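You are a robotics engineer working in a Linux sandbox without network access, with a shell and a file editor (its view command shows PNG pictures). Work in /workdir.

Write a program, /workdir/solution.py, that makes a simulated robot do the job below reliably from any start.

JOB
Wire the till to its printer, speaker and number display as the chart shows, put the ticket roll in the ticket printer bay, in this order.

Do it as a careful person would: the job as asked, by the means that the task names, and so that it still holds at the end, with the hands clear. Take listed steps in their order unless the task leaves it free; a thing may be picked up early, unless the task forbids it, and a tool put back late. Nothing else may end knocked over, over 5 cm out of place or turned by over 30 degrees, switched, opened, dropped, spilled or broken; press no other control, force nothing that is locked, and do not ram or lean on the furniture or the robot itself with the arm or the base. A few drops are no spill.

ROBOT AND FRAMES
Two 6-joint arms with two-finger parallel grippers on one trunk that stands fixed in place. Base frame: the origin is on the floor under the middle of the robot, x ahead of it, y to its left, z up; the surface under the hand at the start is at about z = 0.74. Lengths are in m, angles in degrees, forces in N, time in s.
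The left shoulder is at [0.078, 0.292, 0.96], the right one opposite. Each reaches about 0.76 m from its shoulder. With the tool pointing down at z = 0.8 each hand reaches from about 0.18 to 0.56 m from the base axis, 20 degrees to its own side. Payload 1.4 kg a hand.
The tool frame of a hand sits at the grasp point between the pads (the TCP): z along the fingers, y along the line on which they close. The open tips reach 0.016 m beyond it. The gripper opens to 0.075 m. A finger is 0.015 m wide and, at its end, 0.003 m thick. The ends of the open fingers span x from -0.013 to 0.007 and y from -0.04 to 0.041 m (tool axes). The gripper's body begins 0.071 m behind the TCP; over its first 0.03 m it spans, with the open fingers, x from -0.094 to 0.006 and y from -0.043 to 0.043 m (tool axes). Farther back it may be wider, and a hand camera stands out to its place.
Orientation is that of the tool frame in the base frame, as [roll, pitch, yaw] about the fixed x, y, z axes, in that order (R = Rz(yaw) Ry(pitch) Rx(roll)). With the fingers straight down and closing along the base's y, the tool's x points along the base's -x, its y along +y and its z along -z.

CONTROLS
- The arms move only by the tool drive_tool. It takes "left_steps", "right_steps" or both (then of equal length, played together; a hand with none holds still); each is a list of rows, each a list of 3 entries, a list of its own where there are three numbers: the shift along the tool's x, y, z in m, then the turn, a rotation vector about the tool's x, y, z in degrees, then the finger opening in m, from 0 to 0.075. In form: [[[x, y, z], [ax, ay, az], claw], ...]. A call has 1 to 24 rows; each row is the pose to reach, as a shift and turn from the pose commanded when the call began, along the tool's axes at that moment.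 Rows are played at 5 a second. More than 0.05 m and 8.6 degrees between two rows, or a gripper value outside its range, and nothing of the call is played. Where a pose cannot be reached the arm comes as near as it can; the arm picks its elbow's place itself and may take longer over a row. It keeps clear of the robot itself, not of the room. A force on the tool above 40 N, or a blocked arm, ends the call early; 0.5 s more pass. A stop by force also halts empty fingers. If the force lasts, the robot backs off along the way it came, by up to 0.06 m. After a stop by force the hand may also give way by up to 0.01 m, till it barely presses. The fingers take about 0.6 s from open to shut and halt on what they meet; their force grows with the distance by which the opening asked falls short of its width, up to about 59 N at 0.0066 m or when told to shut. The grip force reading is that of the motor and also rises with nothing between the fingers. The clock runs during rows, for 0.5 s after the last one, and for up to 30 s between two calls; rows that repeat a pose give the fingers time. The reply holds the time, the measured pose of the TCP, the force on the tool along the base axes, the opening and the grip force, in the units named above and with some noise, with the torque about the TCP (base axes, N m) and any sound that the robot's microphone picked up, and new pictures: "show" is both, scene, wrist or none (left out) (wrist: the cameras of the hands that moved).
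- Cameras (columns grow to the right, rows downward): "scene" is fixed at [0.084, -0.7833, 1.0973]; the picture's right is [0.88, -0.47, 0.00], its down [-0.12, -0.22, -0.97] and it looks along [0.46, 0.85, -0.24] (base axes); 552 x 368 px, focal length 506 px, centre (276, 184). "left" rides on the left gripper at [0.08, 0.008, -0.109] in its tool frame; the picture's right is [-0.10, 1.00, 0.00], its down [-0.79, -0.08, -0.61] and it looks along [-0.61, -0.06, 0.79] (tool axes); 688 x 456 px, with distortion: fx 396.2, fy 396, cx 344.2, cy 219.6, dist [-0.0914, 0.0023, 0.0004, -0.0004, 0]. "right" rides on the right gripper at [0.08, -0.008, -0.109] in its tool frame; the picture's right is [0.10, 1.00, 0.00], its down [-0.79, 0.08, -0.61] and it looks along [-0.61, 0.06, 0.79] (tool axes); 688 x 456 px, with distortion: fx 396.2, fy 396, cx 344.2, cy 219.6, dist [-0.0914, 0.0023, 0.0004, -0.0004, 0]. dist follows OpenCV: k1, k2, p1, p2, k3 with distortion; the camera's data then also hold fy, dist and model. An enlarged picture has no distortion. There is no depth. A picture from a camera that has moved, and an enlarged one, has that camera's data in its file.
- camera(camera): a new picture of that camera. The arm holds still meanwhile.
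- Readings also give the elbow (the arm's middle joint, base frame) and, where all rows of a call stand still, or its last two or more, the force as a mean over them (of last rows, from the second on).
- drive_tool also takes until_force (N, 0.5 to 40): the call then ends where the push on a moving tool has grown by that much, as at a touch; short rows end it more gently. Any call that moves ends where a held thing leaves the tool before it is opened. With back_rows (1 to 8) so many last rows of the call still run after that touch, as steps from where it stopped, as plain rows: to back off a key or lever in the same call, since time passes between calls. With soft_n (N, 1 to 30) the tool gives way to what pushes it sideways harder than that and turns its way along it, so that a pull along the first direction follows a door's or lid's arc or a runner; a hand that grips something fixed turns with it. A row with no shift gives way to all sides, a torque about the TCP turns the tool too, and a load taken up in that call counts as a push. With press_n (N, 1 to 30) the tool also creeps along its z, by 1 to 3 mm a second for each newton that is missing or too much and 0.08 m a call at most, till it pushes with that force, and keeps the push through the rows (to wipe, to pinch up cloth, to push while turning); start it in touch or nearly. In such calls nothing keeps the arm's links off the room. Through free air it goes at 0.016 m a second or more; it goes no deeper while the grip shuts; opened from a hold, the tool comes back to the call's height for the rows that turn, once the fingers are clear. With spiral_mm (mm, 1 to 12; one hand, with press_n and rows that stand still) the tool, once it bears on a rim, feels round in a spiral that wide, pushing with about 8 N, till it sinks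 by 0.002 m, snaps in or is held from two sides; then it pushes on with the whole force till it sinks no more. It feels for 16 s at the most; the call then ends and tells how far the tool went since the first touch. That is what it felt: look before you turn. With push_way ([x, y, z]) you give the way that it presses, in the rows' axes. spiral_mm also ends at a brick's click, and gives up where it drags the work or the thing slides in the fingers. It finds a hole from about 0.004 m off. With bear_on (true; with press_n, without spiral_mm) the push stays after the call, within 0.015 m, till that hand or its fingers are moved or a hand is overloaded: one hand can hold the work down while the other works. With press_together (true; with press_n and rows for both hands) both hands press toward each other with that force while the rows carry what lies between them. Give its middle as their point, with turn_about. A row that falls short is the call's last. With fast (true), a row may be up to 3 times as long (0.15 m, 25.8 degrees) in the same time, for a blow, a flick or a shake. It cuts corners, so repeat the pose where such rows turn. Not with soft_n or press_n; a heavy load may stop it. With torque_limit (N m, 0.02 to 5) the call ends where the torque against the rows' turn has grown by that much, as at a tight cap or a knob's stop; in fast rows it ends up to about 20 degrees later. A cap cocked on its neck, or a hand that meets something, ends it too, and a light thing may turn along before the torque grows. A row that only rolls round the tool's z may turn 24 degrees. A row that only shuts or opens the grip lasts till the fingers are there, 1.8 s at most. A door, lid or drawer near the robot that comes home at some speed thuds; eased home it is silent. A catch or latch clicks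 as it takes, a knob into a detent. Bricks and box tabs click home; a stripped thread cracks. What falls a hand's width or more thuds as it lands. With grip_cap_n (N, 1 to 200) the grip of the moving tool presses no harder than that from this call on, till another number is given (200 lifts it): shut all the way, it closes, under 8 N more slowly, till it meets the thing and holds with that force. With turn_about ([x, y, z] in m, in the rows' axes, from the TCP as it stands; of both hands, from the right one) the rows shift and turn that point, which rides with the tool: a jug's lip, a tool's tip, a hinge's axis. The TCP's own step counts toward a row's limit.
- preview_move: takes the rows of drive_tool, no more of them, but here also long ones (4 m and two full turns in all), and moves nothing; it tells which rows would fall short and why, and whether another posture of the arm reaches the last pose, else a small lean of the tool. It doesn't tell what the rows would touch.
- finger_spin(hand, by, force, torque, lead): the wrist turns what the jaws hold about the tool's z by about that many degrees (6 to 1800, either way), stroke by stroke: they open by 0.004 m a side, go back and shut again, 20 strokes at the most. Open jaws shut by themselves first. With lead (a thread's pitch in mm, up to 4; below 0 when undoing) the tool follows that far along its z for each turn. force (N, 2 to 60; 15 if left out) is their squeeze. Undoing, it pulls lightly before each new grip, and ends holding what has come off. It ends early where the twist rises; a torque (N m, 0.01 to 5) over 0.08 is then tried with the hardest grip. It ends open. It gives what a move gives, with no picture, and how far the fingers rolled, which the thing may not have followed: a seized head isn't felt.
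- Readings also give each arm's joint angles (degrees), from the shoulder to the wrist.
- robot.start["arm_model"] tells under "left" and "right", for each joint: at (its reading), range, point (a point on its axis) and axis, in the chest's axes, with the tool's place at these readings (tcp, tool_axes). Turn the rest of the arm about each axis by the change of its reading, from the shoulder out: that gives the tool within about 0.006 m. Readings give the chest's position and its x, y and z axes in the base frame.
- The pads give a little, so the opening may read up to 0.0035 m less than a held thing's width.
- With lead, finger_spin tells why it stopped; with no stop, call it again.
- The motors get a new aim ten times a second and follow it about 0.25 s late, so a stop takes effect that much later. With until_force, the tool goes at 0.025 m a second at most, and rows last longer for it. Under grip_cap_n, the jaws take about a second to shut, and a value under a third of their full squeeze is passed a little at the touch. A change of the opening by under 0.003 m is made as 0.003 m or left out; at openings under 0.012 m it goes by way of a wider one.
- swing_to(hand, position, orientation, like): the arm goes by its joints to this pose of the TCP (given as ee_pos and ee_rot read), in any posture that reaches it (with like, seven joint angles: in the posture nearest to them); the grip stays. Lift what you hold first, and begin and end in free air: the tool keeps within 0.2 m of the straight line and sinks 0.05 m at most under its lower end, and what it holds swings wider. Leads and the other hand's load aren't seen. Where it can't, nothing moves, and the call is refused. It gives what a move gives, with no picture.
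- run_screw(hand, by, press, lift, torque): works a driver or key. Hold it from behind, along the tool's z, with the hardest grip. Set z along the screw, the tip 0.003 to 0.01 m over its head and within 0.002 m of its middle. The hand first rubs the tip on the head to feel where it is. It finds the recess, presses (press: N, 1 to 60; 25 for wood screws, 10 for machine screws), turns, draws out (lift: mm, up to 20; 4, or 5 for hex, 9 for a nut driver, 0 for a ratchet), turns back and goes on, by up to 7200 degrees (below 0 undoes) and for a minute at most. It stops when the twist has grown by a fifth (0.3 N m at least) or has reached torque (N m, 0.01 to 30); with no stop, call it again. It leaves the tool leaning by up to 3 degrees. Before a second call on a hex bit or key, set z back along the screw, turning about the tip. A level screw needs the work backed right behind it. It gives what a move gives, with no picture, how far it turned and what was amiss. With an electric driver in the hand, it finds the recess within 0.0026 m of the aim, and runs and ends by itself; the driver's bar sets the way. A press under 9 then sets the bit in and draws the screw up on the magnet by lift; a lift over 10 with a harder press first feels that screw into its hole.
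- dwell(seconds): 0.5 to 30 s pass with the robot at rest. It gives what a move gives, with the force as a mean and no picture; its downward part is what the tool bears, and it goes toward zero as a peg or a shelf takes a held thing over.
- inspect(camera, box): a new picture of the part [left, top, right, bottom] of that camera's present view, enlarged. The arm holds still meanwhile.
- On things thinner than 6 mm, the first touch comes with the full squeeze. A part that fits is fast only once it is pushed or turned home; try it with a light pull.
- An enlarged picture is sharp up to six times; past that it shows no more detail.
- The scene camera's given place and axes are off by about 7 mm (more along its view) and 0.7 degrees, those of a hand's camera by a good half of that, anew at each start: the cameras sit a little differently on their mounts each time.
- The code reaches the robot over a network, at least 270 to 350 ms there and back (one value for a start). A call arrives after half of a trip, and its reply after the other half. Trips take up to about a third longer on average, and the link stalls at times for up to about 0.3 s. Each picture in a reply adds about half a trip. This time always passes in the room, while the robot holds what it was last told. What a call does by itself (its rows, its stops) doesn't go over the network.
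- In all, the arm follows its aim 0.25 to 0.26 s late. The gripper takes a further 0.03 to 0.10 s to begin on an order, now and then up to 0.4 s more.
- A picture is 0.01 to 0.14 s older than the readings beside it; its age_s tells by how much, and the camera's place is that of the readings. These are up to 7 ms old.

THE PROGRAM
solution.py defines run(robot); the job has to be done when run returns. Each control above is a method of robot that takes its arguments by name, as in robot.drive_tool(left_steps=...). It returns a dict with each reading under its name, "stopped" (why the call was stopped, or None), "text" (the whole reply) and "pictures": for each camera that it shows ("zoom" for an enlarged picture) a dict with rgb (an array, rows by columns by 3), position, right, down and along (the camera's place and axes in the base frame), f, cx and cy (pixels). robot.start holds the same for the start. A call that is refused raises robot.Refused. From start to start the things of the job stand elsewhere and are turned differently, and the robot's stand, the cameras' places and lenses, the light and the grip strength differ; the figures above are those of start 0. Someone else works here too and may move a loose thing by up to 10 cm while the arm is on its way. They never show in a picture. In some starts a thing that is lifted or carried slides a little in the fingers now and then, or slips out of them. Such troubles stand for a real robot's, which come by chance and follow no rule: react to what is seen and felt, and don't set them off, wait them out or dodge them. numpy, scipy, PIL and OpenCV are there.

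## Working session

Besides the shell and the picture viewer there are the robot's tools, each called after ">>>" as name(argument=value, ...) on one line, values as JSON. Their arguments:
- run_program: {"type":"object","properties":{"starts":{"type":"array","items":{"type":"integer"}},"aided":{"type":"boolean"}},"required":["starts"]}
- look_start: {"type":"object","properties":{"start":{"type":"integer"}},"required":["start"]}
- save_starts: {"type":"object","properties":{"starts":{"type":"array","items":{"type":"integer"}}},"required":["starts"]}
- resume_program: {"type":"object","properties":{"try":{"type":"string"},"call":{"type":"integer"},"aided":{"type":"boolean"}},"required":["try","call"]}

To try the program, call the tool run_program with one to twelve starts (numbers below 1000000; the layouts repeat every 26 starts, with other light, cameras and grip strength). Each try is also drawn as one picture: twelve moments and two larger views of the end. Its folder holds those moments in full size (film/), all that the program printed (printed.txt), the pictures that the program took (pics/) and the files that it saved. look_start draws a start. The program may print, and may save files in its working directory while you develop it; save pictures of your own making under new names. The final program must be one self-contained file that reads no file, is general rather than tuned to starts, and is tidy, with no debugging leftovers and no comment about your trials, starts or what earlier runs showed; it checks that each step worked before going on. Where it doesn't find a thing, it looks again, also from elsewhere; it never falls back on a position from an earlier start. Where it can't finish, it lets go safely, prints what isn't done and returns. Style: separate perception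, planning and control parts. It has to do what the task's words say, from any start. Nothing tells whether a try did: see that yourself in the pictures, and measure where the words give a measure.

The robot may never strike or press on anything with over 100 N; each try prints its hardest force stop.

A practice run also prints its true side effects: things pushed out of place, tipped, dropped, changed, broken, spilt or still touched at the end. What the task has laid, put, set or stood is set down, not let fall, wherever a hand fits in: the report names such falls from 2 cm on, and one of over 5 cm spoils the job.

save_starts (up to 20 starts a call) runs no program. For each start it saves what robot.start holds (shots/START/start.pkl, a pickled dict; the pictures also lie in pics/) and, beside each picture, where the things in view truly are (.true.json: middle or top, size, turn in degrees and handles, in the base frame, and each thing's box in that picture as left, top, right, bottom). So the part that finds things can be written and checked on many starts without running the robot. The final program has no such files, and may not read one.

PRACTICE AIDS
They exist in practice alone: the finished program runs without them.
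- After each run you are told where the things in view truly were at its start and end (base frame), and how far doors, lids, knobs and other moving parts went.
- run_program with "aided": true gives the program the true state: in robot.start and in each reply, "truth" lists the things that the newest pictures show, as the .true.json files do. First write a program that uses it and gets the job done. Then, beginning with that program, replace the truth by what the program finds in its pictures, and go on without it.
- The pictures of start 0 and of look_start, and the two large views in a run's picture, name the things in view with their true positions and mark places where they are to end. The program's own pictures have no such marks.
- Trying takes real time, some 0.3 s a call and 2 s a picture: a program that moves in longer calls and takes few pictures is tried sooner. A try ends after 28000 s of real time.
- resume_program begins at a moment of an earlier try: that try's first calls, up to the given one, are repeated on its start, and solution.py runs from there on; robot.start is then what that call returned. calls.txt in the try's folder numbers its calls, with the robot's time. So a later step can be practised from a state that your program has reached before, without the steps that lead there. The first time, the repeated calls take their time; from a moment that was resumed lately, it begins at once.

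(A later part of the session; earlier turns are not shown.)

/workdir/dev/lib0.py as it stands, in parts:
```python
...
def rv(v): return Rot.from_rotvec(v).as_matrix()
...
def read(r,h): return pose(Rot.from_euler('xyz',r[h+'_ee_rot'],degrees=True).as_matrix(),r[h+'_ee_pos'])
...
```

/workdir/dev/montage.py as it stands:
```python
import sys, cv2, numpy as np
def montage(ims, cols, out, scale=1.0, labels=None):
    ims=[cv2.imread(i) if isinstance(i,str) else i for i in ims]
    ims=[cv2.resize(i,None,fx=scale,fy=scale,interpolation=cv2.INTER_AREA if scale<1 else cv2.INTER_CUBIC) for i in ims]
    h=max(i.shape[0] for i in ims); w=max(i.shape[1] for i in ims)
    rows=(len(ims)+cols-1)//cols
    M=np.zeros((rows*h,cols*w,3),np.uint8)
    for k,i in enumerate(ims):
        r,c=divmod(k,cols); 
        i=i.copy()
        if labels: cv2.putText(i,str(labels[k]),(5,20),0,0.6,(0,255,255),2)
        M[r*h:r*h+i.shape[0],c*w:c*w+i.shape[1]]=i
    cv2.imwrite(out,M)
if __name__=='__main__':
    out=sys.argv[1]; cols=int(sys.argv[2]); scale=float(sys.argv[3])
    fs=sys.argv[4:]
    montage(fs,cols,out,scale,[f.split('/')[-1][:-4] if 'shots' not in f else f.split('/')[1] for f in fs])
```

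View /workdir/dev/m0.png

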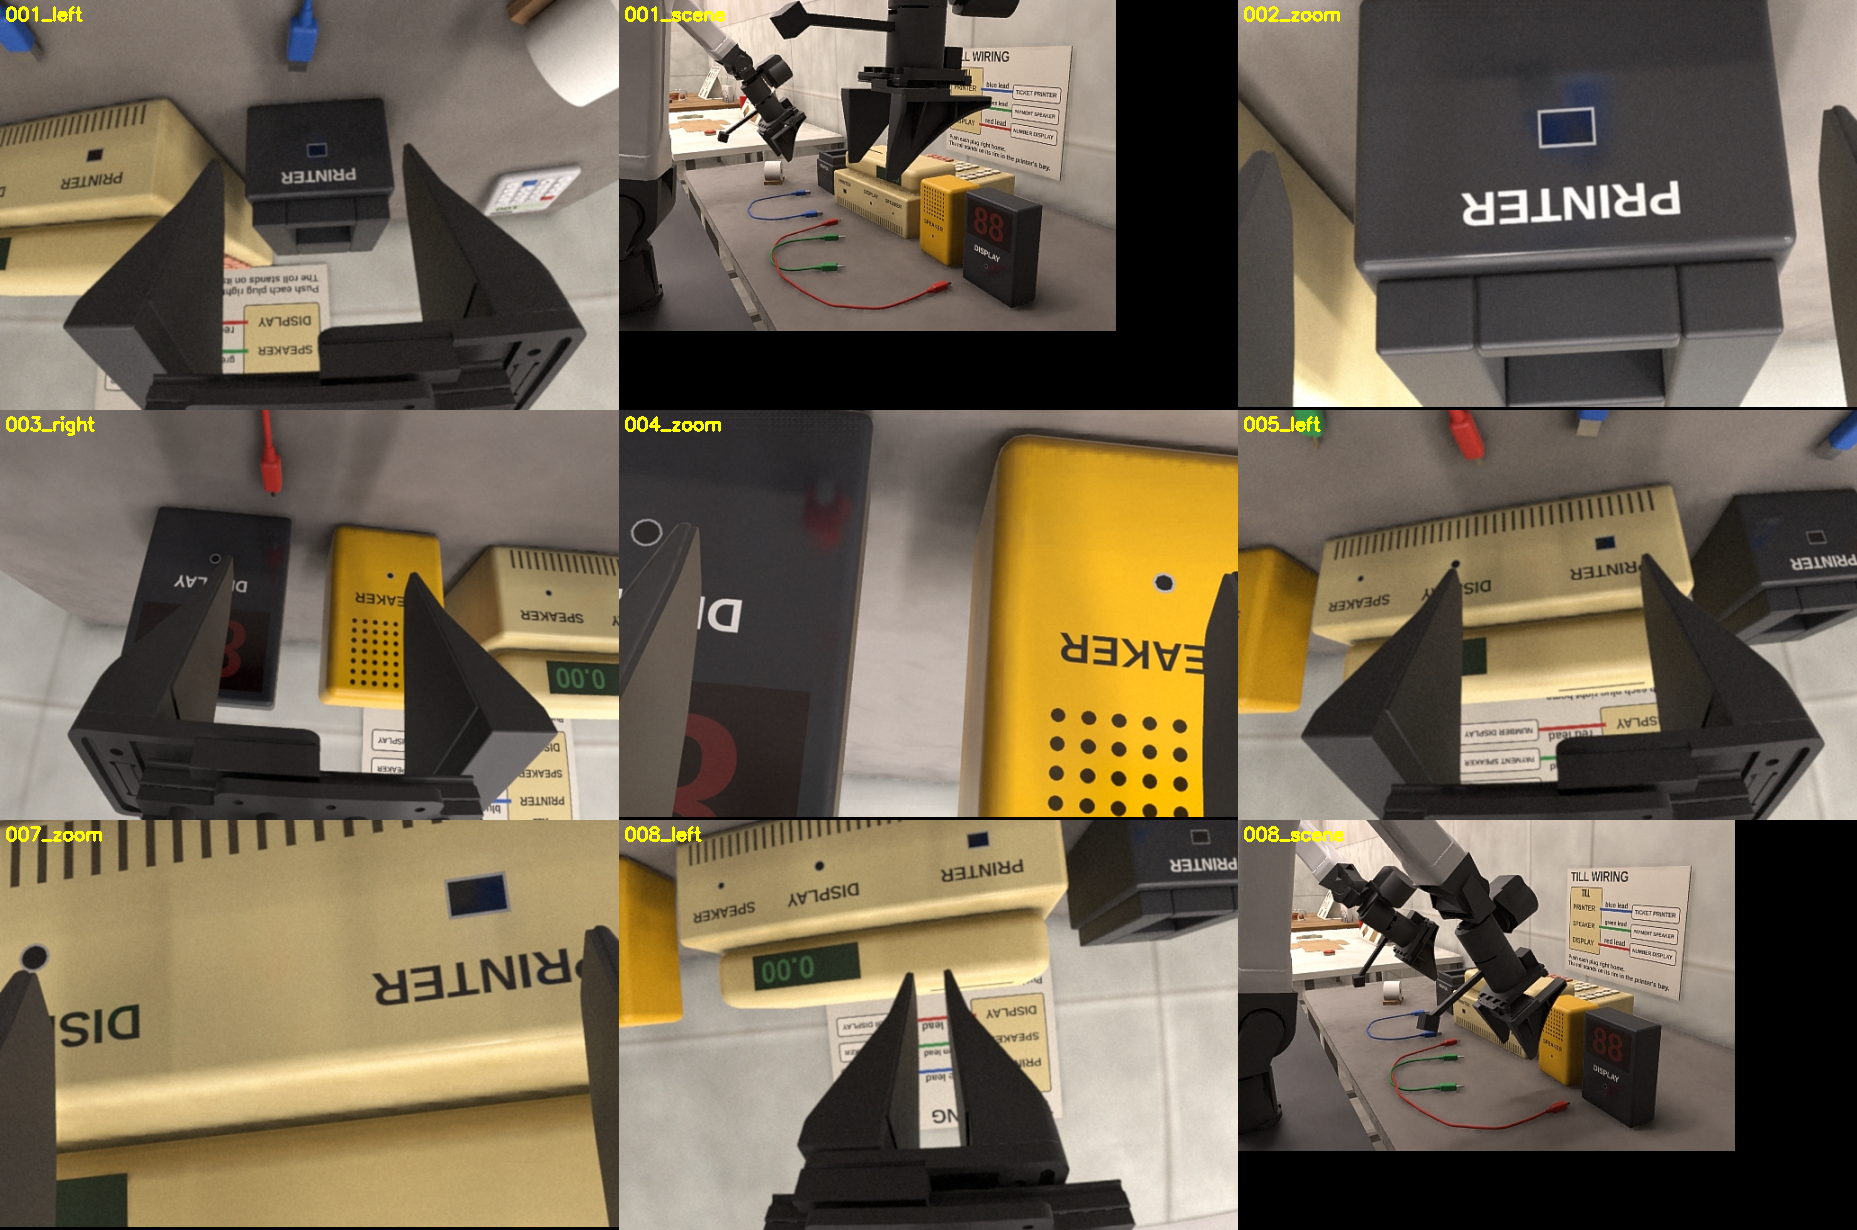

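View /workdir/dev/m1.png

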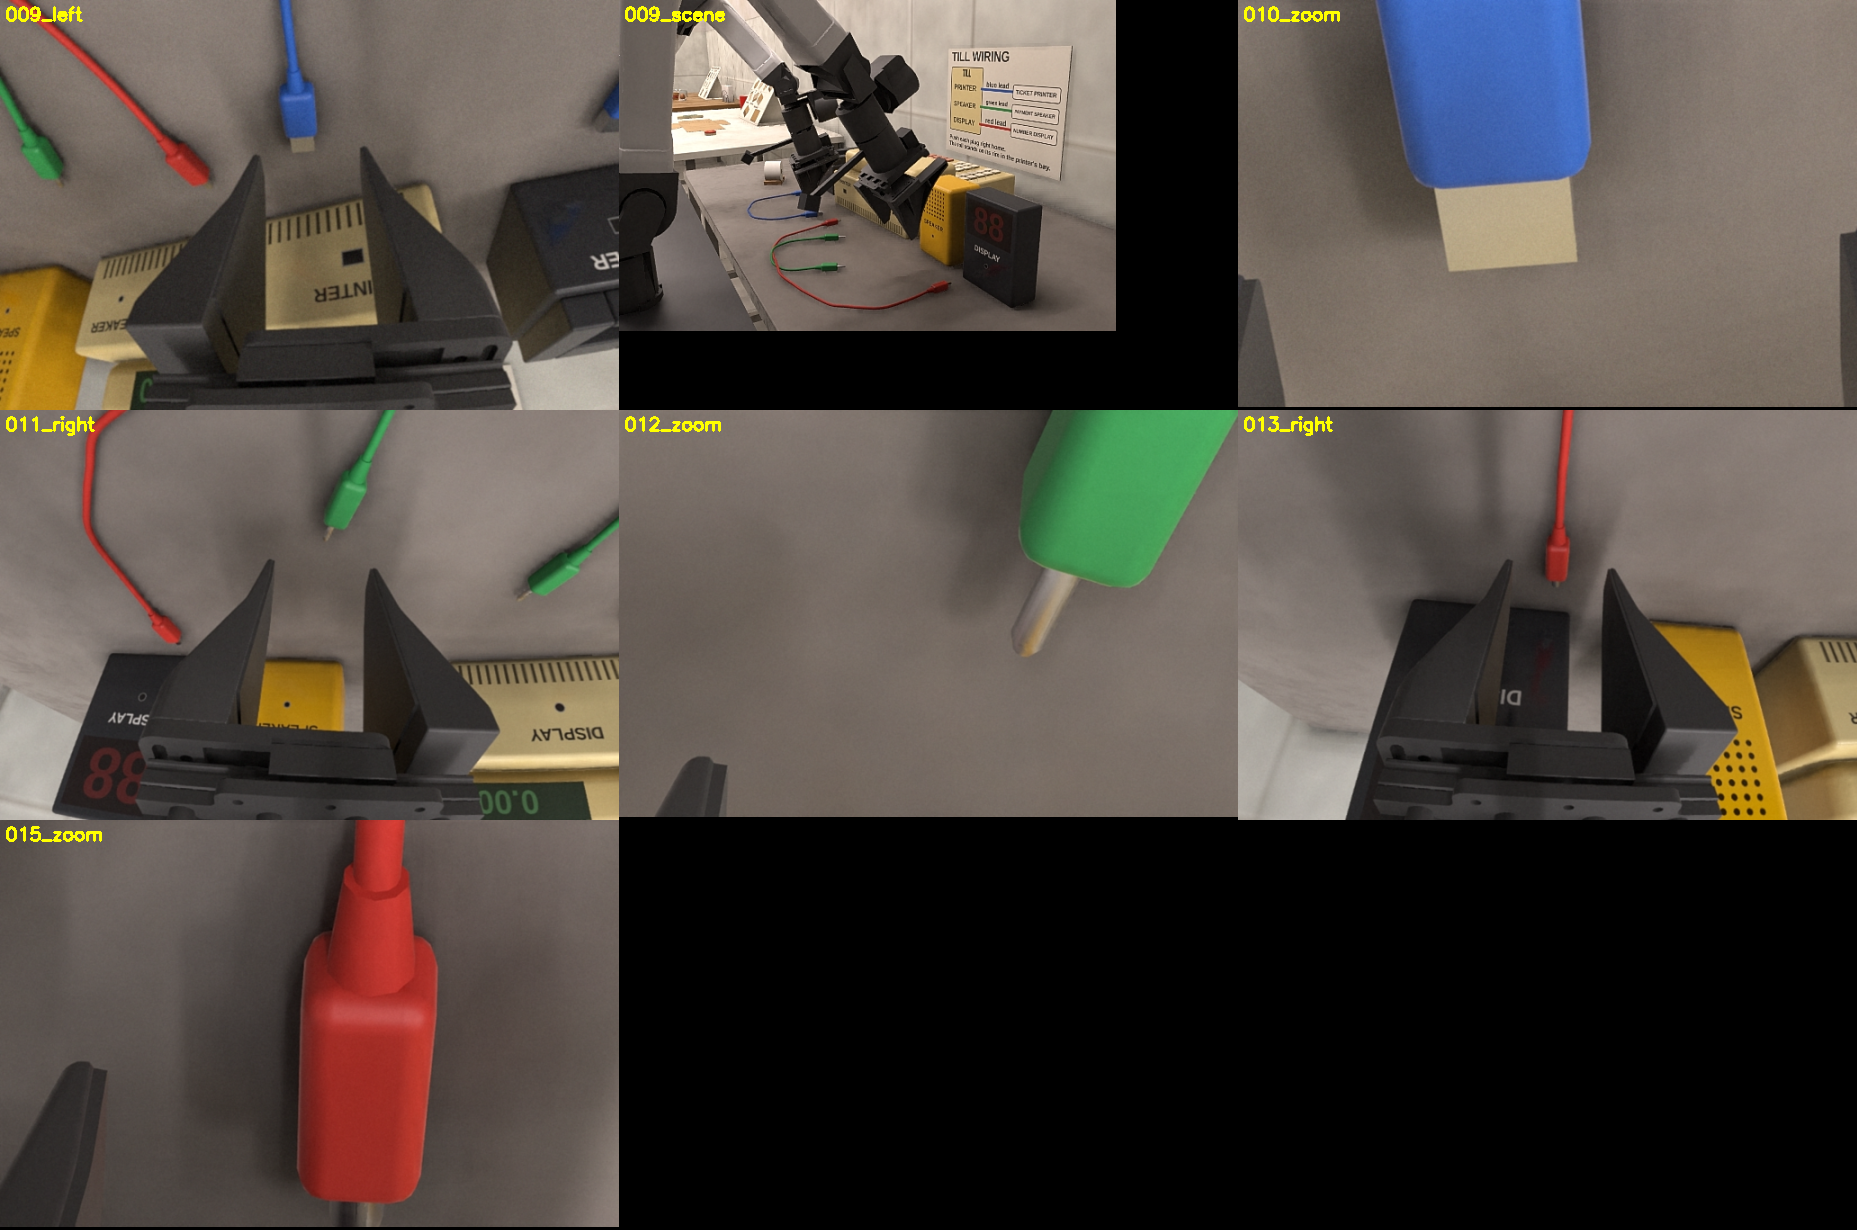

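>>> run_program(starts=[0,26], aided=true)

```text
start 0: the program ran to its end; ended at 108 s after 74 calls; force stops 0; side effects: none; picture: runs/005_start0/film.png
truly, at the start (base frame, m): blue lead middle [0.355, 0.242, 0.743]; blue plug middle [0.43, 0.139, 0.746], turned -102.0 degrees; blue plug middle [0.465, 0.305, 0.746], turned -102.0 degrees; green lead middle [0.318, -0.036, 0.744]; green plug middle [0.416, -0.01, 0.746], turned -115.0 degrees; green plug middle [0.361, -0.127, 0.746], turned -114.0 degrees; red lead middle [0.335, -0.114, 0.743]; red plug middle [0.448, 0.067, 0.746], turned -86.0 degrees; red plug middle [0.48, -0.275, 0.746], turned -87.0 degrees; ticket roll middle [0.442, 0.464, 0.773], turned -27.0 degrees; roll holder middle [0.442, 0.464, 0.745], turned -27.0 degrees
truly, at the end (base frame, m): blue lead middle [0.355, 0.242, 0.743]; blue plug middle [0.43, 0.139, 0.746], turned -102.0 degrees; blue plug middle [0.465, 0.305, 0.746], turned -102.0 degrees; green lead middle [0.318, -0.036, 0.744]; green plug middle [0.416, -0.01, 0.746], turned -115.0 degrees; green plug middle [0.361, -0.127, 0.746], turned -114.0 degrees; red lead middle [0.335, -0.114, 0.743]; red plug middle [0.448, 0.067, 0.746], turned -86.0 degrees; red plug middle [0.48, -0.275, 0.746], turned -87.0 degrees; ticket roll middle [0.442, 0.464, 0.773], turned -27.0 degrees; ticket printer bay top [0.584, 0.31, 0.82], turned -90.0 degrees; roll holder middle [0.442, 0.464, 0.745], turned -27.0 degrees; cream till middle [0.686, 0.071, 0.808], turned -85.0 degrees; calculator middle [0.776, 0.6, 0.75], turned -78.0 degrees

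start 26: the program ran to its end; ended at 111 s after 74 calls; force stops 0; side effects: none; picture: runs/005_start26/film.png
truly, at the start (base frame, m): blue lead middle [0.355, 0.242, 0.743]; blue plug middle [0.43, 0.139, 0.746], turned -102.0 degrees; blue plug middle [0.465, 0.305, 0.746], turned -102.0 degrees; green lead middle [0.318, -0.036, 0.744]; green plug middle [0.416, -0.01, 0.746], turned -115.0 degrees; green plug middle [0.361, -0.127, 0.746], turned -114.0 degrees; red lead middle [0.335, -0.114, 0.743]; red plug middle [0.448, 0.067, 0.746], turned -86.0 degrees; red plug middle [0.48, -0.275, 0.746], turned -87.0 degrees; ticket roll middle [0.442, 0.464, 0.773], turned -27.0 degrees; ticket printer bay top [0.584, 0.31, 0.82], turned -90.0 degrees; roll holder middle [0.442, 0.464, 0.745], turned -27.0 degrees
truly, at the end (base frame, m): blue lead middle [0.355, 0.242, 0.743]; blue plug middle [0.43, 0.139, 0.746], turned -102.0 degrees; blue plug middle [0.465, 0.305, 0.746], turned -102.0 degrees; green lead middle [0.318, -0.036, 0.744]; green plug middle [0.416, -0.01, 0.746], turned -115.0 degrees; green plug middle [0.361, -0.127, 0.746], turned -114.0 degrees; red lead middle [0.335, -0.114, 0.743]; red plug middle [0.448, 0.067, 0.746], turned -86.0 degrees; red plug middle [0.48, -0.275, 0.746], turned -87.0 degrees; ticket roll middle [0.442, 0.464, 0.773], turned -27.0 degrees; ticket printer bay top [0.584, 0.31, 0.82], turned -90.0 degrees; cream till middle [0.686, 0.071, 0.808], turned -85.0 degrees; calculator middle [0.776, 0.6, 0.75], turned -78.0 degrees
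```

```bash
cd /workdir; cat > dev/v1.py <<'E'
import pickle,sys,cv2
sys.path.insert(0,'dev')
from montage import montage
log=pickle.load(open('runs/005_start0/log.pkl','rb'))
Z=[r['pictures']['zoom']['rgb'][::-1,::-1,::-1] for r in log[1:] if 'zoom' in r['pictures']]
print(len(Z))
idx=[0,5,10,15,20,25,30,31,34]
montage([Z[i] for i in idx],3,'dev/m0.png',0.9,idx)
E
python3 dev/v1.py
```

```text
35
```

View /workdir/dev/m0.png

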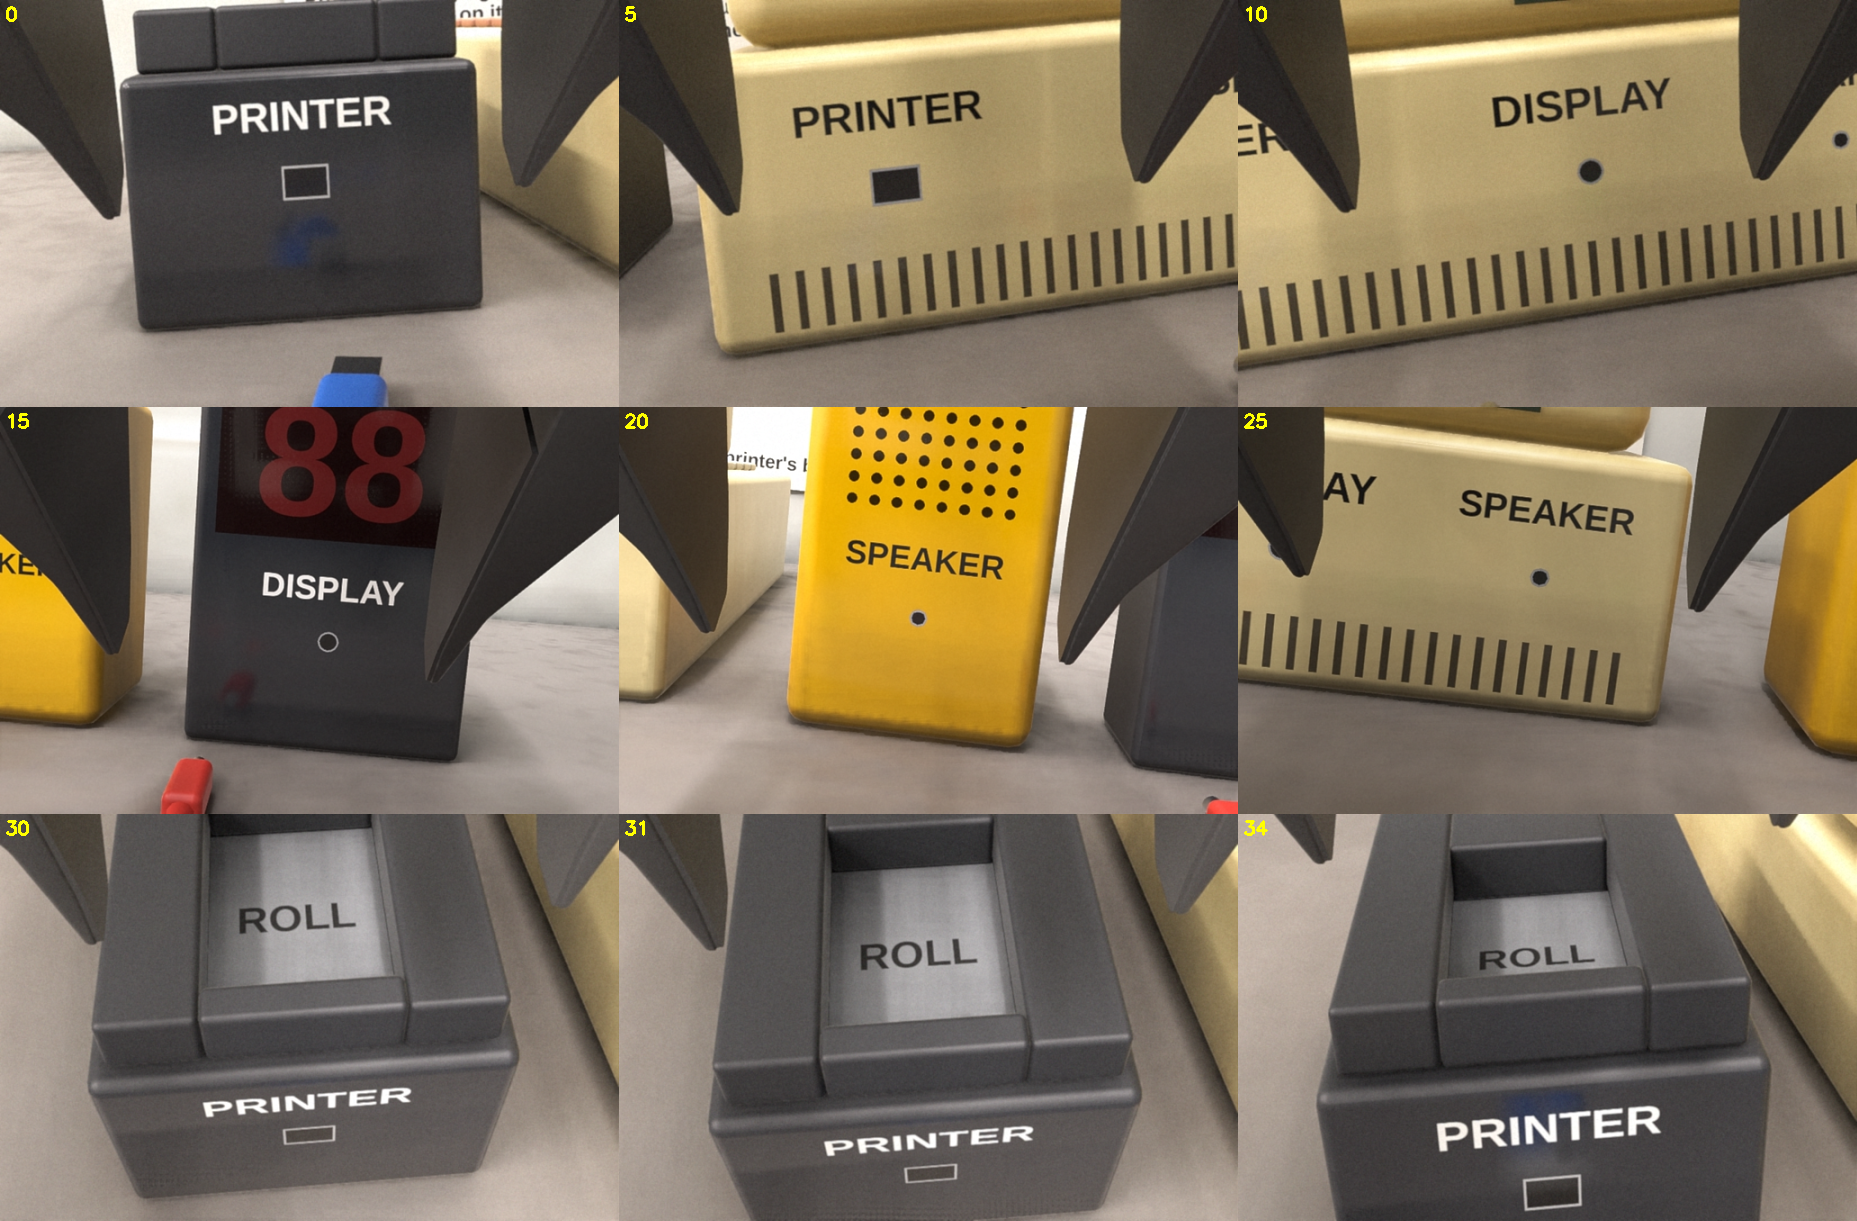

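```bash
cd /workdir
cat > dev/tri.py <<'E'
import pickle,sys,cv2,numpy as np
sys.path.insert(0,'dev')
from montage import montage
def rect(pic,o,yaw,u0,u1,v0,v1,res):
    u=np.arange(u0,u1,res)+res/2;v=np.arange(v1,v0,-res)-res/2
    U,V=np.meshgrid(u,v)
    eu=np.array([np.sin(yaw),-np.cos(yaw),0])
    P=np.array(o)+U[...,None]*eu+V[...,None]*np.array([0,0,1.])
    from lib0 import project
    p=project(pic,P.reshape(-1,3)).reshape(*U.shape,2).astype(np.float32)
    return cv2.remap(pic['rgb'],p[...,0],p[...,1],cv2.INTER_CUBIC)
if __name__=='__main__':
    from lib0 import project
    A=pickle.load(open('shots/0/start.pkl','rb'))['pictures']['scene']
    def ray(pic,u,v):
        d=pic['along']+pic['right']*(u-pic['cx'])/pic['f']+pic['down']*(v-pic['cy'])/pic['f'];return d/np.linalg.norm(d)
    for n,(u,v) in dict(dispBL=(380,313),dispBR=(441,343),spkBL=(334,280),spkBR=(364,297),tillBL=(240,230),tillBR=(324,267)).items():
        d=ray(A,u,v);print(n,np.round(A['position']+d*(0.74-A['position'][2])/d[2],3))
    log=pickle.load(open('runs/005_start0/log.pkl','rb'))
    Z=[r['pictures']['zoom'] for r in log[1:] if 'zoom' in r['pictures']]
    for k,(u,v) in {0:(306,182),5:(896-619,185),10:(1590-1238,171),15:(328,642-407),20:(918-619,618-407),25:(1540-1238,577-407)}.items():
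        p=Z[k];H,W=p['rgb'].shape[:2]
        d=ray(p,W-1-u/0.9,H-1-v/0.9)
        print(k,W,H,np.round(p['position']+d*(0.53-p['position'][0])/d[0],3))
E
python3 dev/tri.py
```

```text
dispBL [ 0.527 -0.274  0.74 ]
dispBR [ 0.546 -0.373  0.74 ]
spkBL [ 0.532 -0.151  0.74 ]
spkBR [ 0.538 -0.223  0.74 ]
tillBL [0.498 0.148 0.74 ]
tillBR [ 0.547 -0.099  0.74 ]
0 688 452 [0.53  0.31  0.795]
5 688 452 [0.53  0.139 0.79 ]
10 688 452 [0.53  0.026 0.792]
15 688 452 [ 0.53  -0.309  0.798]
20 688 452 [ 0.53  -0.168  0.796]
25 688 452 [ 0.53  -0.028  0.793]
```

```bash
cd /workdir; cat > dev/v2.py <<'E'
import pickle,sys,cv2,numpy as np
sys.path.insert(0,'dev')
from tri import rect
from montage import montage
log=pickle.load(open('runs/005_start0/log.pkl','rb'))
Z=[r['pictures']['zoom'] for r in log[1:] if 'zoom' in r['pictures']]
P=[[v for k,v in r['pictures'].items()][0] for r in log[1:] if 'zoom' not in r['pictures']]
l4=pickle.load(open('runs/004_start0/log.pkl','rb'))
def grid(im,u0,v1,res):
    im=im[...,::-1].copy()
    for u in np.arange(np.ceil(u0*100),np.ceil(u0*100)+im.shape[1]*res*100):
        x=int((u/100-u0)/res);cv2.line(im,(x,0),(x,6),(0,0,255));cv2.putText(im,str(int(u)),(x-4,16),0,0.3,(0,0,255))
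    for v in range(0,int(v1*100)):
        y=int((v1-v/100)/res);cv2.line(im,(0,y),(6,y),(0,0,255));cv2.putText(im,str(int(v)),(8,y+3),0,0.3,(0,0,255))
    return im
a=grid(rect(l4[6]['pictures']['left'],[0.5266,0.057,0.74],np.radians(5),-0.16,0.16,-0.02,0.15,0.0004),-0.16,0.15,0.0004)
b=[grid(rect(p,[0.53,y,0.74],0,-0.065,0.065,-0.02,0.15,0.0004),-0.065,0.15,0.0004) for p,y in ((Z[0],0.31),(P[20],-0.168),(P[15],-0.309))]
cv2.imwrite('dev/m0.png',np.hstack([a]+b))
E
python3 dev/v2.py
```

```text
(no output)
```

View /workdir/dev/m0.png

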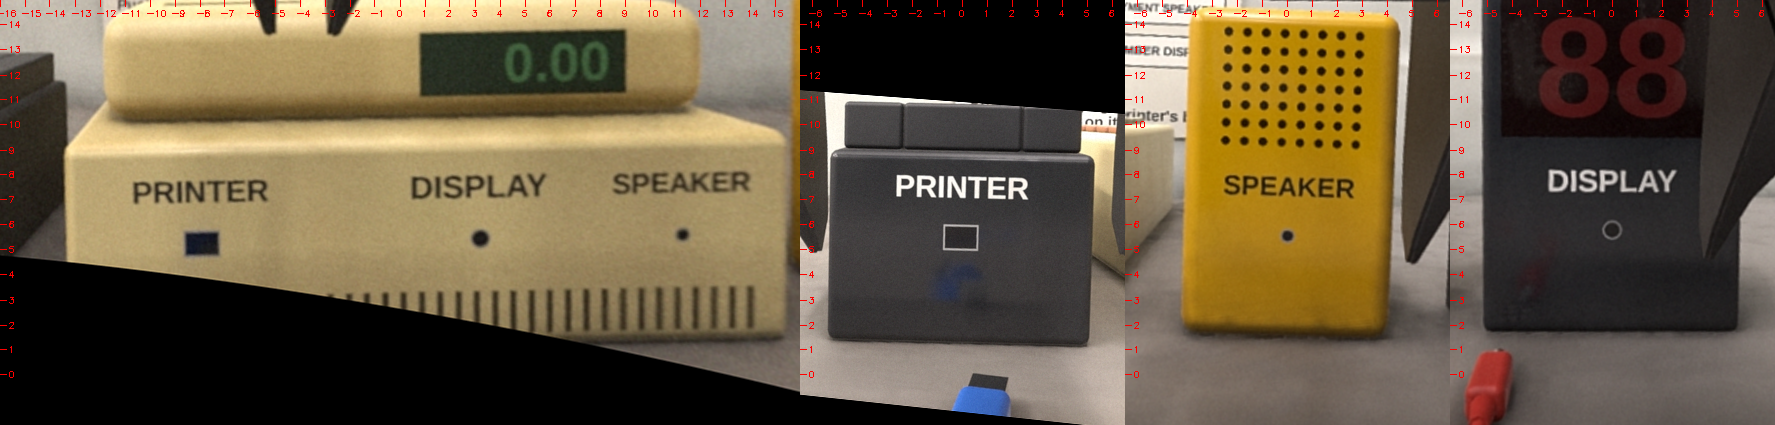

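```bash
cd /workdir; cat > dev/sfm.py <<'E'
import pickle,sys,cv2,numpy as np
sys.path.insert(0,'dev')
from lib0 import *
from scipy.optimize import least_squares
from scipy.sparse import lil_matrix
RES=0.0001
def corr(pic,x):
    R=rv(x[3:]);q=dict(pic);q['position']=pic['position']+x[:3]
    A=np.array([pic['right'],pic['down'],pic['along']]).T
    U,_,Vt=np.linalg.svd(A);A=R@U@Vt
    q['right'],q['down'],q['along']=A.T
    return q
def f2w(F,uv):
    uv=np.asarray(uv,float)
    return np.array([F[0],F[1],0.74])+uv[...,0:1]*np.array([np.sin(F[2]),-np.cos(F[2]),0])+uv[...,1:2]*np.array([0,0,1.])
def rect(pic,F,box,res,img=None):
    u0,u1,v0,v1=box
    u=u0+(np.arange(round((u1-u0)/res))+.5)*res;v=v1-(np.arange(round((v1-v0)/res))+.5)*res
    P=f2w(F,np.stack(np.meshgrid(u,v),-1))
    ok=((P-pic['position'])@pic['along']>0.03)
    p=project(pic,P.reshape(-1,3)).reshape(len(v),len(u),2).astype(np.float32)
    H,W=pic['g'].shape
    ok&=(p[...,0]>1)&(p[...,0]<W-2)&(p[...,1]>1)&(p[...,1]<H-2)
    c=(P-pic['position']);ok&=(c@pic['along'])/np.linalg.norm(c,axis=-1)>0.6
    return cv2.remap(pic['g'] if img is None else img,p[...,0],p[...,1],cv2.INTER_CUBIC),ok
def scale(pic,F,c):
    p=project(pic,f2w(F,[c,[c[0]+.001,c[1]],[c[0],c[1]+.001]]))
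    return np.linalg.norm(p[1:]-p[0],axis=1)*1000
def match(pic,F,T,ext,box,rad):
    c=[(box[0]+box[1])/2,(box[2]+box[3])/2]
    if (f2w(F,c)-pic['position'])@pic['along']<0.05: return None
    s=scale(pic,F,c)
    if s.min()<900: return None
    k=2 if s.max()<3000 else 1
    if rad>0.005:k=4
    res=RES*k
    I,ok=rect(pic,F,(box[0]-rad,box[1]+rad,box[2]-rad,box[3]+rad),res)
    if ok.mean()<0.4: return None
    x0,x1=[int(round((b-ext[0])/RES)) for b in box[:2]];y1,y0=[int(round((ext[3]-b)/RES)) for b in box[2:]]
    sg=np.sqrt(np.maximum((0.7/s)**2-0.00015**2,1e-10))/RES
    t=cv2.GaussianBlur(T,(0,0),sg[0],sigmaY=sg[1])[y0:y1,x0:x1]
    t=cv2.resize(t,None,fx=1/k,fy=1/k,interpolation=cv2.INTER_AREA)
    if t.std()<1e-3:return None
    M=cv2.matchTemplate(I,t,cv2.TM_CCOEFF_NORMED)
    j,i=np.unravel_index(M.argmax(),M.shape)
    if not(0<j<M.shape[0]-1 and 0<i<M.shape[1]-1) or not ok[j:j+t.shape[0],i:i+t.shape[1]].all(): return None
    dx=.5*(M[j,i-1]-M[j,i+1])/(M[j,i-1]-2*M[j,i]+M[j,i+1]);dy=.5*(M[j-1,i]-M[j+1,i])/(M[j-1,i]-2*M[j,i]+M[j+1,i])
    uv=[c[0]+(i+dx)*res-rad,c[1]-(j+dy)*res+rad]
    return project(pic,f2w(F,uv))[0],M[j,i],c
def load(run):
    log=pickle.load(open(run+'/log.pkl','rb'));V=[]
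    for r in log[1:]:
        for k,p in r['pictures'].items():
            if k=='scene':continue
            p['g']=p['rgb'][...,0].astype(np.float32)
            if k!='zoom':V.append(dict(arm=k,pics=[],q=r[k+'_joint angles'],T=read(r,k),x=np.zeros(6),run=run,model=log[0]['arm_model'][k]))
            V[-1]['pics'].append(p)
    return V
if __name__=='__main__':
    V=load('runs/005_start0')+load('runs/005_start26')
    FA=dict(printer=[.53,.31,0],till=[.5266,.057,np.radians(5)],speaker=[.53,-.168,0],display=[.53,-.309,0])
    EXT=dict(printer=(-.06,.06,-.01,.1),till=(-.16,.16,-.01,.09),speaker=(-.05,.05,-.01,.14),display=(-.06,.06,-.01,.16))
    def sh(pic,F,du,dv,n):
        e=EXT[n];return rect(pic,F,(e[0]+du,e[1]+du,e[2]+dv,e[3]+dv),RES)[0]
    l4=pickle.load(open('runs/004_start0/log.pkl','rb'));p4=l4[6]['pictures']['left'];p4['g']=p4['rgb'][...,0].astype(np.float32)
    T=dict(printer=sh(V[0]['pics'][1],FA['printer'],0,.015,'printer'),till=sh(p4,FA['till'],.01,.014,'till'),speaker=sh(V[20]['pics'][0],FA['speaker'],0,.015,'speaker'),display=sh(V[15]['pics'][0],FA['display'],0,.017,'display'))
    def word(c,h,n=3): return [(c-h+2*h*i/n,c-h+2*h*(i+1)/n,.052,.068) for i in range(n)]
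    def sock(c): return [(c-.01,c+.01,.032,.048)]
    PB=dict(printer=word(0,.03)+sock(0),till=word(-.09,.03)+word(.022,.03)+word(.103,.03)+sock(-.09)+sock(.022)+sock(.103),
      speaker=word(0,.03)+sock(0)+[(a,a+.03,b,b+.028) for a in(-.029,.003) for b in(.071,.099)],display=word(0,.03)+sock(0)+[(a,a+.03,b,b+.02) for a in(-.031,.001) for b in(.082,.106)])
    CB=dict(printer=[(-.03,.03,.032,.068)],till=[(c-.03,c+.03,.032,.068) for c in(-.09,.022,.103)],speaker=[(-.03,.03,.032,.068)],display=[(-.03,.03,.032,.068)])
    for b in (PB,CB):
        for n in b: b[n]=[tuple(np.round(np.array(x)/.0004)*.0004) for x in b[n]]
    names=list(FA)
    for v in V:
        ax=v['T'][:3,1];v['x'][3:]=ax*np.radians(3.)
    for it in range(7):
        obs=[]
        if it==3: PB['till']+= [(a,a+.02,.002,.024) for a in np.arange(-.14,.13,.02)]
        for iv,v in enumerate(V):
            for p in v['pics'][:1 if it==0 else 2]:
                q=corr(p,v['x'])
                for n in names:
                    for ib,b in enumerate((CB if it==0 else PB)[n]):
                        m=match(q,FA[n],T[n],EXT[n],b,[.02,.0048,.0028,.0016,.0012,.0012,.0012][it])
                        if m and m[1]>[.7,.8,.85,.9,.92,.93,.93][it]: obs.append((iv,p,n,ib,m[0],m[2],m[1]))
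        keys=sorted({(o[2],o[3]) for o in obs});nv=len(V)*6
        groups={}
        for k,o in enumerate(obs): groups.setdefault((o[0],id(o[1])),[]).append(k)
        OF=np.array([names.index(o[2]) for o in obs]);OK=np.array([keys.index((o[2],o[3])) for o in obs]);OC=np.array([o[5] for o in obs]);OP=np.array([o[4] for o in obs])
        F0=np.array([[.53,.31,0],[.5266,.057,np.radians(5)],[.53,-.168,0],[.53,-.309,0]])
        from scipy.spatial.transform import Rotation as Rot
        OV=np.array([o[0] for o in obs]);C0=[corr(o[1],np.zeros(6)) for o in obs]
        CP=np.array([c['position'] for c in C0]);CA=np.array([[c['right'],c['down'],c['along']] for c in C0]);CF=np.array([[c['f'],c.get('fy',c['f'])] for c in C0]);CC=np.array([[c['cx'],c['cy']] for c in C0]);CD=np.array([c.get('dist',np.zeros(5)) for c in C0])
        SG=np.where(CF[:,0]>500,.2,.12)[:,None]*(1 if it>1 else 8)
        def fun(x):
            X=x[:nv].reshape(-1,6);F=x[nv:nv+12].reshape(4,3);D=x[nv+12:].reshape(-1,2)
            uv=OC+D[OK];f=F[OF]
            P=np.c_[f[:,0]+uv[:,0]*np.sin(f[:,2]),f[:,1]-uv[:,0]*np.cos(f[:,2]),.74+uv[:,1]]
            d=Rot.from_rotvec(X[OV,3:]).inv().apply(P-CP-X[OV,:3]);c=np.einsum('nij,nj->ni',CA,d);a=c[:,:2]/c[:,2:]
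            r2=(a*a).sum(1,keepdims=True);xx,yy=a[:,:1],a[:,1:]
            a=a*(1+CD[:,:1]*r2+CD[:,1:2]*r2*r2)+np.c_[2*CD[:,2:3]*xx*yy+CD[:,3:4]*(r2+2*xx*xx),CD[:,2:3]*(r2+2*yy*yy)+2*CD[:,3:4]*xx*yy]
            r=(a*CF+CC-OP)/SG
            r=r/np.sqrt(np.sqrt(1+(r*r).sum(1,keepdims=True)/4))
            return np.r_[r.ravel(),(X/[.008,.008,.008,.06,.06,.06]).ravel(),((F-F0)/[[.01,.01,.05],[.0005,.003,.005],[.01,.01,.05],[.01,.01,.05]]).ravel(),D.ravel()/(.002 if it else .0001)]
        x=np.r_[np.concatenate([v['x'] for v in V]),np.array([FA[n] for n in names]).ravel(),np.zeros(2*len(keys))]
        for gn in range(14):
            r0=fun(x);J=np.zeros((len(r0),len(x)));no=len(obs)*2
            for k in range(6):
                e=np.zeros(len(x));e[k:nv:6]=1e-6;d=(fun(x+e)-r0)/1e-6
                J[np.arange(no),np.repeat(OV,2)*6+k]=d[:no];ii=np.arange(k,nv,6);J[no+ii,ii]=d[no+ii]
            for k in range(nv,len(x)):
                e=np.zeros(len(x));e[k]=1e-7;J[:,k]=(fun(x+e)-r0)/1e-7
            x=x-np.linalg.solve(J.T@J,J.T@r0)*(0.7 if gn<10 else 0.5)
        r=fun(x)[:no]
        for v,xx in zip(V,x[:nv].reshape(-1,6)): v['x']=xx
        for n,f in zip(names,x[nv:nv+12].reshape(4,3)): FA[n]=f
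        print(it,len(obs),np.median(abs(r)),np.sqrt((r**2).mean()),{n:np.round(FA[n],4) for n in names},flush=True)
        cnt=np.bincount(OV,minlength=len(V))
        for v,c in zip(V,cnt): v['n']=c
        if it>=1:
          for n in names:
            S=[]
            for iv,v in enumerate(V):
                q=corr(v['pics'][1],v['x'])
                if sum(1 for o in obs if o[0]==iv and o[2]==n and o[1] is v['pics'][1])<3 or iv%35>=30: continue
                I,ok=rect(q,FA[n],EXT[n],RES);I[~ok]=np.nan
                e=EXT[n];ref=np.nanmedian(I[int((e[3]-.05)/RES):int((e[3]-.03)/RES),int(.02/RES):-int(.02/RES)])
                S.append((I/ref).astype(np.float16))
            import warnings;warnings.simplefilter('ignore')
            S=np.array(S);T[n]=np.nan_to_num(np.vstack([np.nanmedian(S[:,a:a+100].astype(np.float32),0) for a in range(0,S.shape[1],100)]),nan=1).astype(np.float32)
    pickle.dump(dict(T=T,EXT=EXT,FA=FA,V=[{k:v[k] for k in v if k!='pics'}|dict(cam={k:a for k,a in v['pics'][0].items() if k not in('rgb','g')}) for v in V]),open('dev/sfm.pkl','wb'))
    im=[cv2.resize(np.clip(T[n]*(60 if n in('printer','display') else 170),0,255).astype(np.uint8),None,fx=.4,fy=.4,interpolation=cv2.INTER_AREA) for n in names]
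    H=max(i.shape[0] for i in im);top=np.hstack([np.pad(i,((0,H-i.shape[0]),(0,0))) for i in(im[0],im[2],im[3])]);W=max(top.shape[1],im[1].shape[1])
    cv2.imwrite('dev/m0.png',np.vstack([np.pad(i,((0,0),(0,W-i.shape[1]))) for i in(top,im[1])]))
E
time python3 dev/sfm.py
```

```text
0 88 0.02874006732112152 0.13041038913943356 {'printer': array([ 0.5324,  0.3117, -0.    ]), 'till': array([0.5266, 0.0554, 0.0864]), 'speaker': array([ 0.538 , -0.1799,  0.    ]), 'display': array([ 0.5361, -0.3159,  0.    ])}
1 746 0.12270700739391532 0.2549878824773852 {'printer': array([ 0.5379,  0.3114, -0.0036]), 'till': array([0.5263, 0.0554, 0.0844]), 'speaker': array([ 0.5332, -0.1805, -0.0139]), 'display': array([ 0.5319, -0.3159,  0.    ])}
2 755 0.6670754195574995 0.9477923189528195 {'printer': array([0.5356, 0.3257, 0.0025]), 'till': array([0.5265, 0.0724, 0.0947]), 'speaker': array([ 0.5359, -0.163 ,  0.0021]), 'display': array([ 0.5361, -0.2992,  0.0021])}
3 1423 0.7097391434551987 1.0085458855469502 {'printer': array([0.5352, 0.3432, 0.0083]), 'till': array([0.5276, 0.0882, 0.1005]), 'speaker': array([ 0.538 , -0.1482,  0.0047]), 'display': array([ 0.5388, -0.2853,  0.008 ])}
4 1486 0.7134069559221663 1.0215792044261616 {'printer': array([0.5348, 0.3451, 0.0103]), 'till': array([0.5277, 0.0901, 0.1022]), 'speaker': array([ 0.5387, -0.1465,  0.0079]), 'display': array([ 0.5398, -0.2842,  0.0102])}
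5 1420 0.6822445308680583 1.0289359602881323 {'printer': array([0.5342, 0.3413, 0.0285]), 'till': array([0.5274, 0.088 , 0.1022]), 'speaker': array([ 0.5384, -0.1472,  0.0084]), 'display': array([ 0.5394, -0.2845,  0.0092])}
6 1270 0.670366965928901 1.0333202157823196 {'printer': array([0.5344, 0.3356, 0.0055]), 'till': array([0.5271, 0.0842, 0.1007]), 'speaker': array([ 0.5376, -0.1492,  0.0071]), 'display': array([ 0.5384, -0.2858,  0.0065])}
real	7m43.369s
user	8m0.897s
sys	0m19.363s
```

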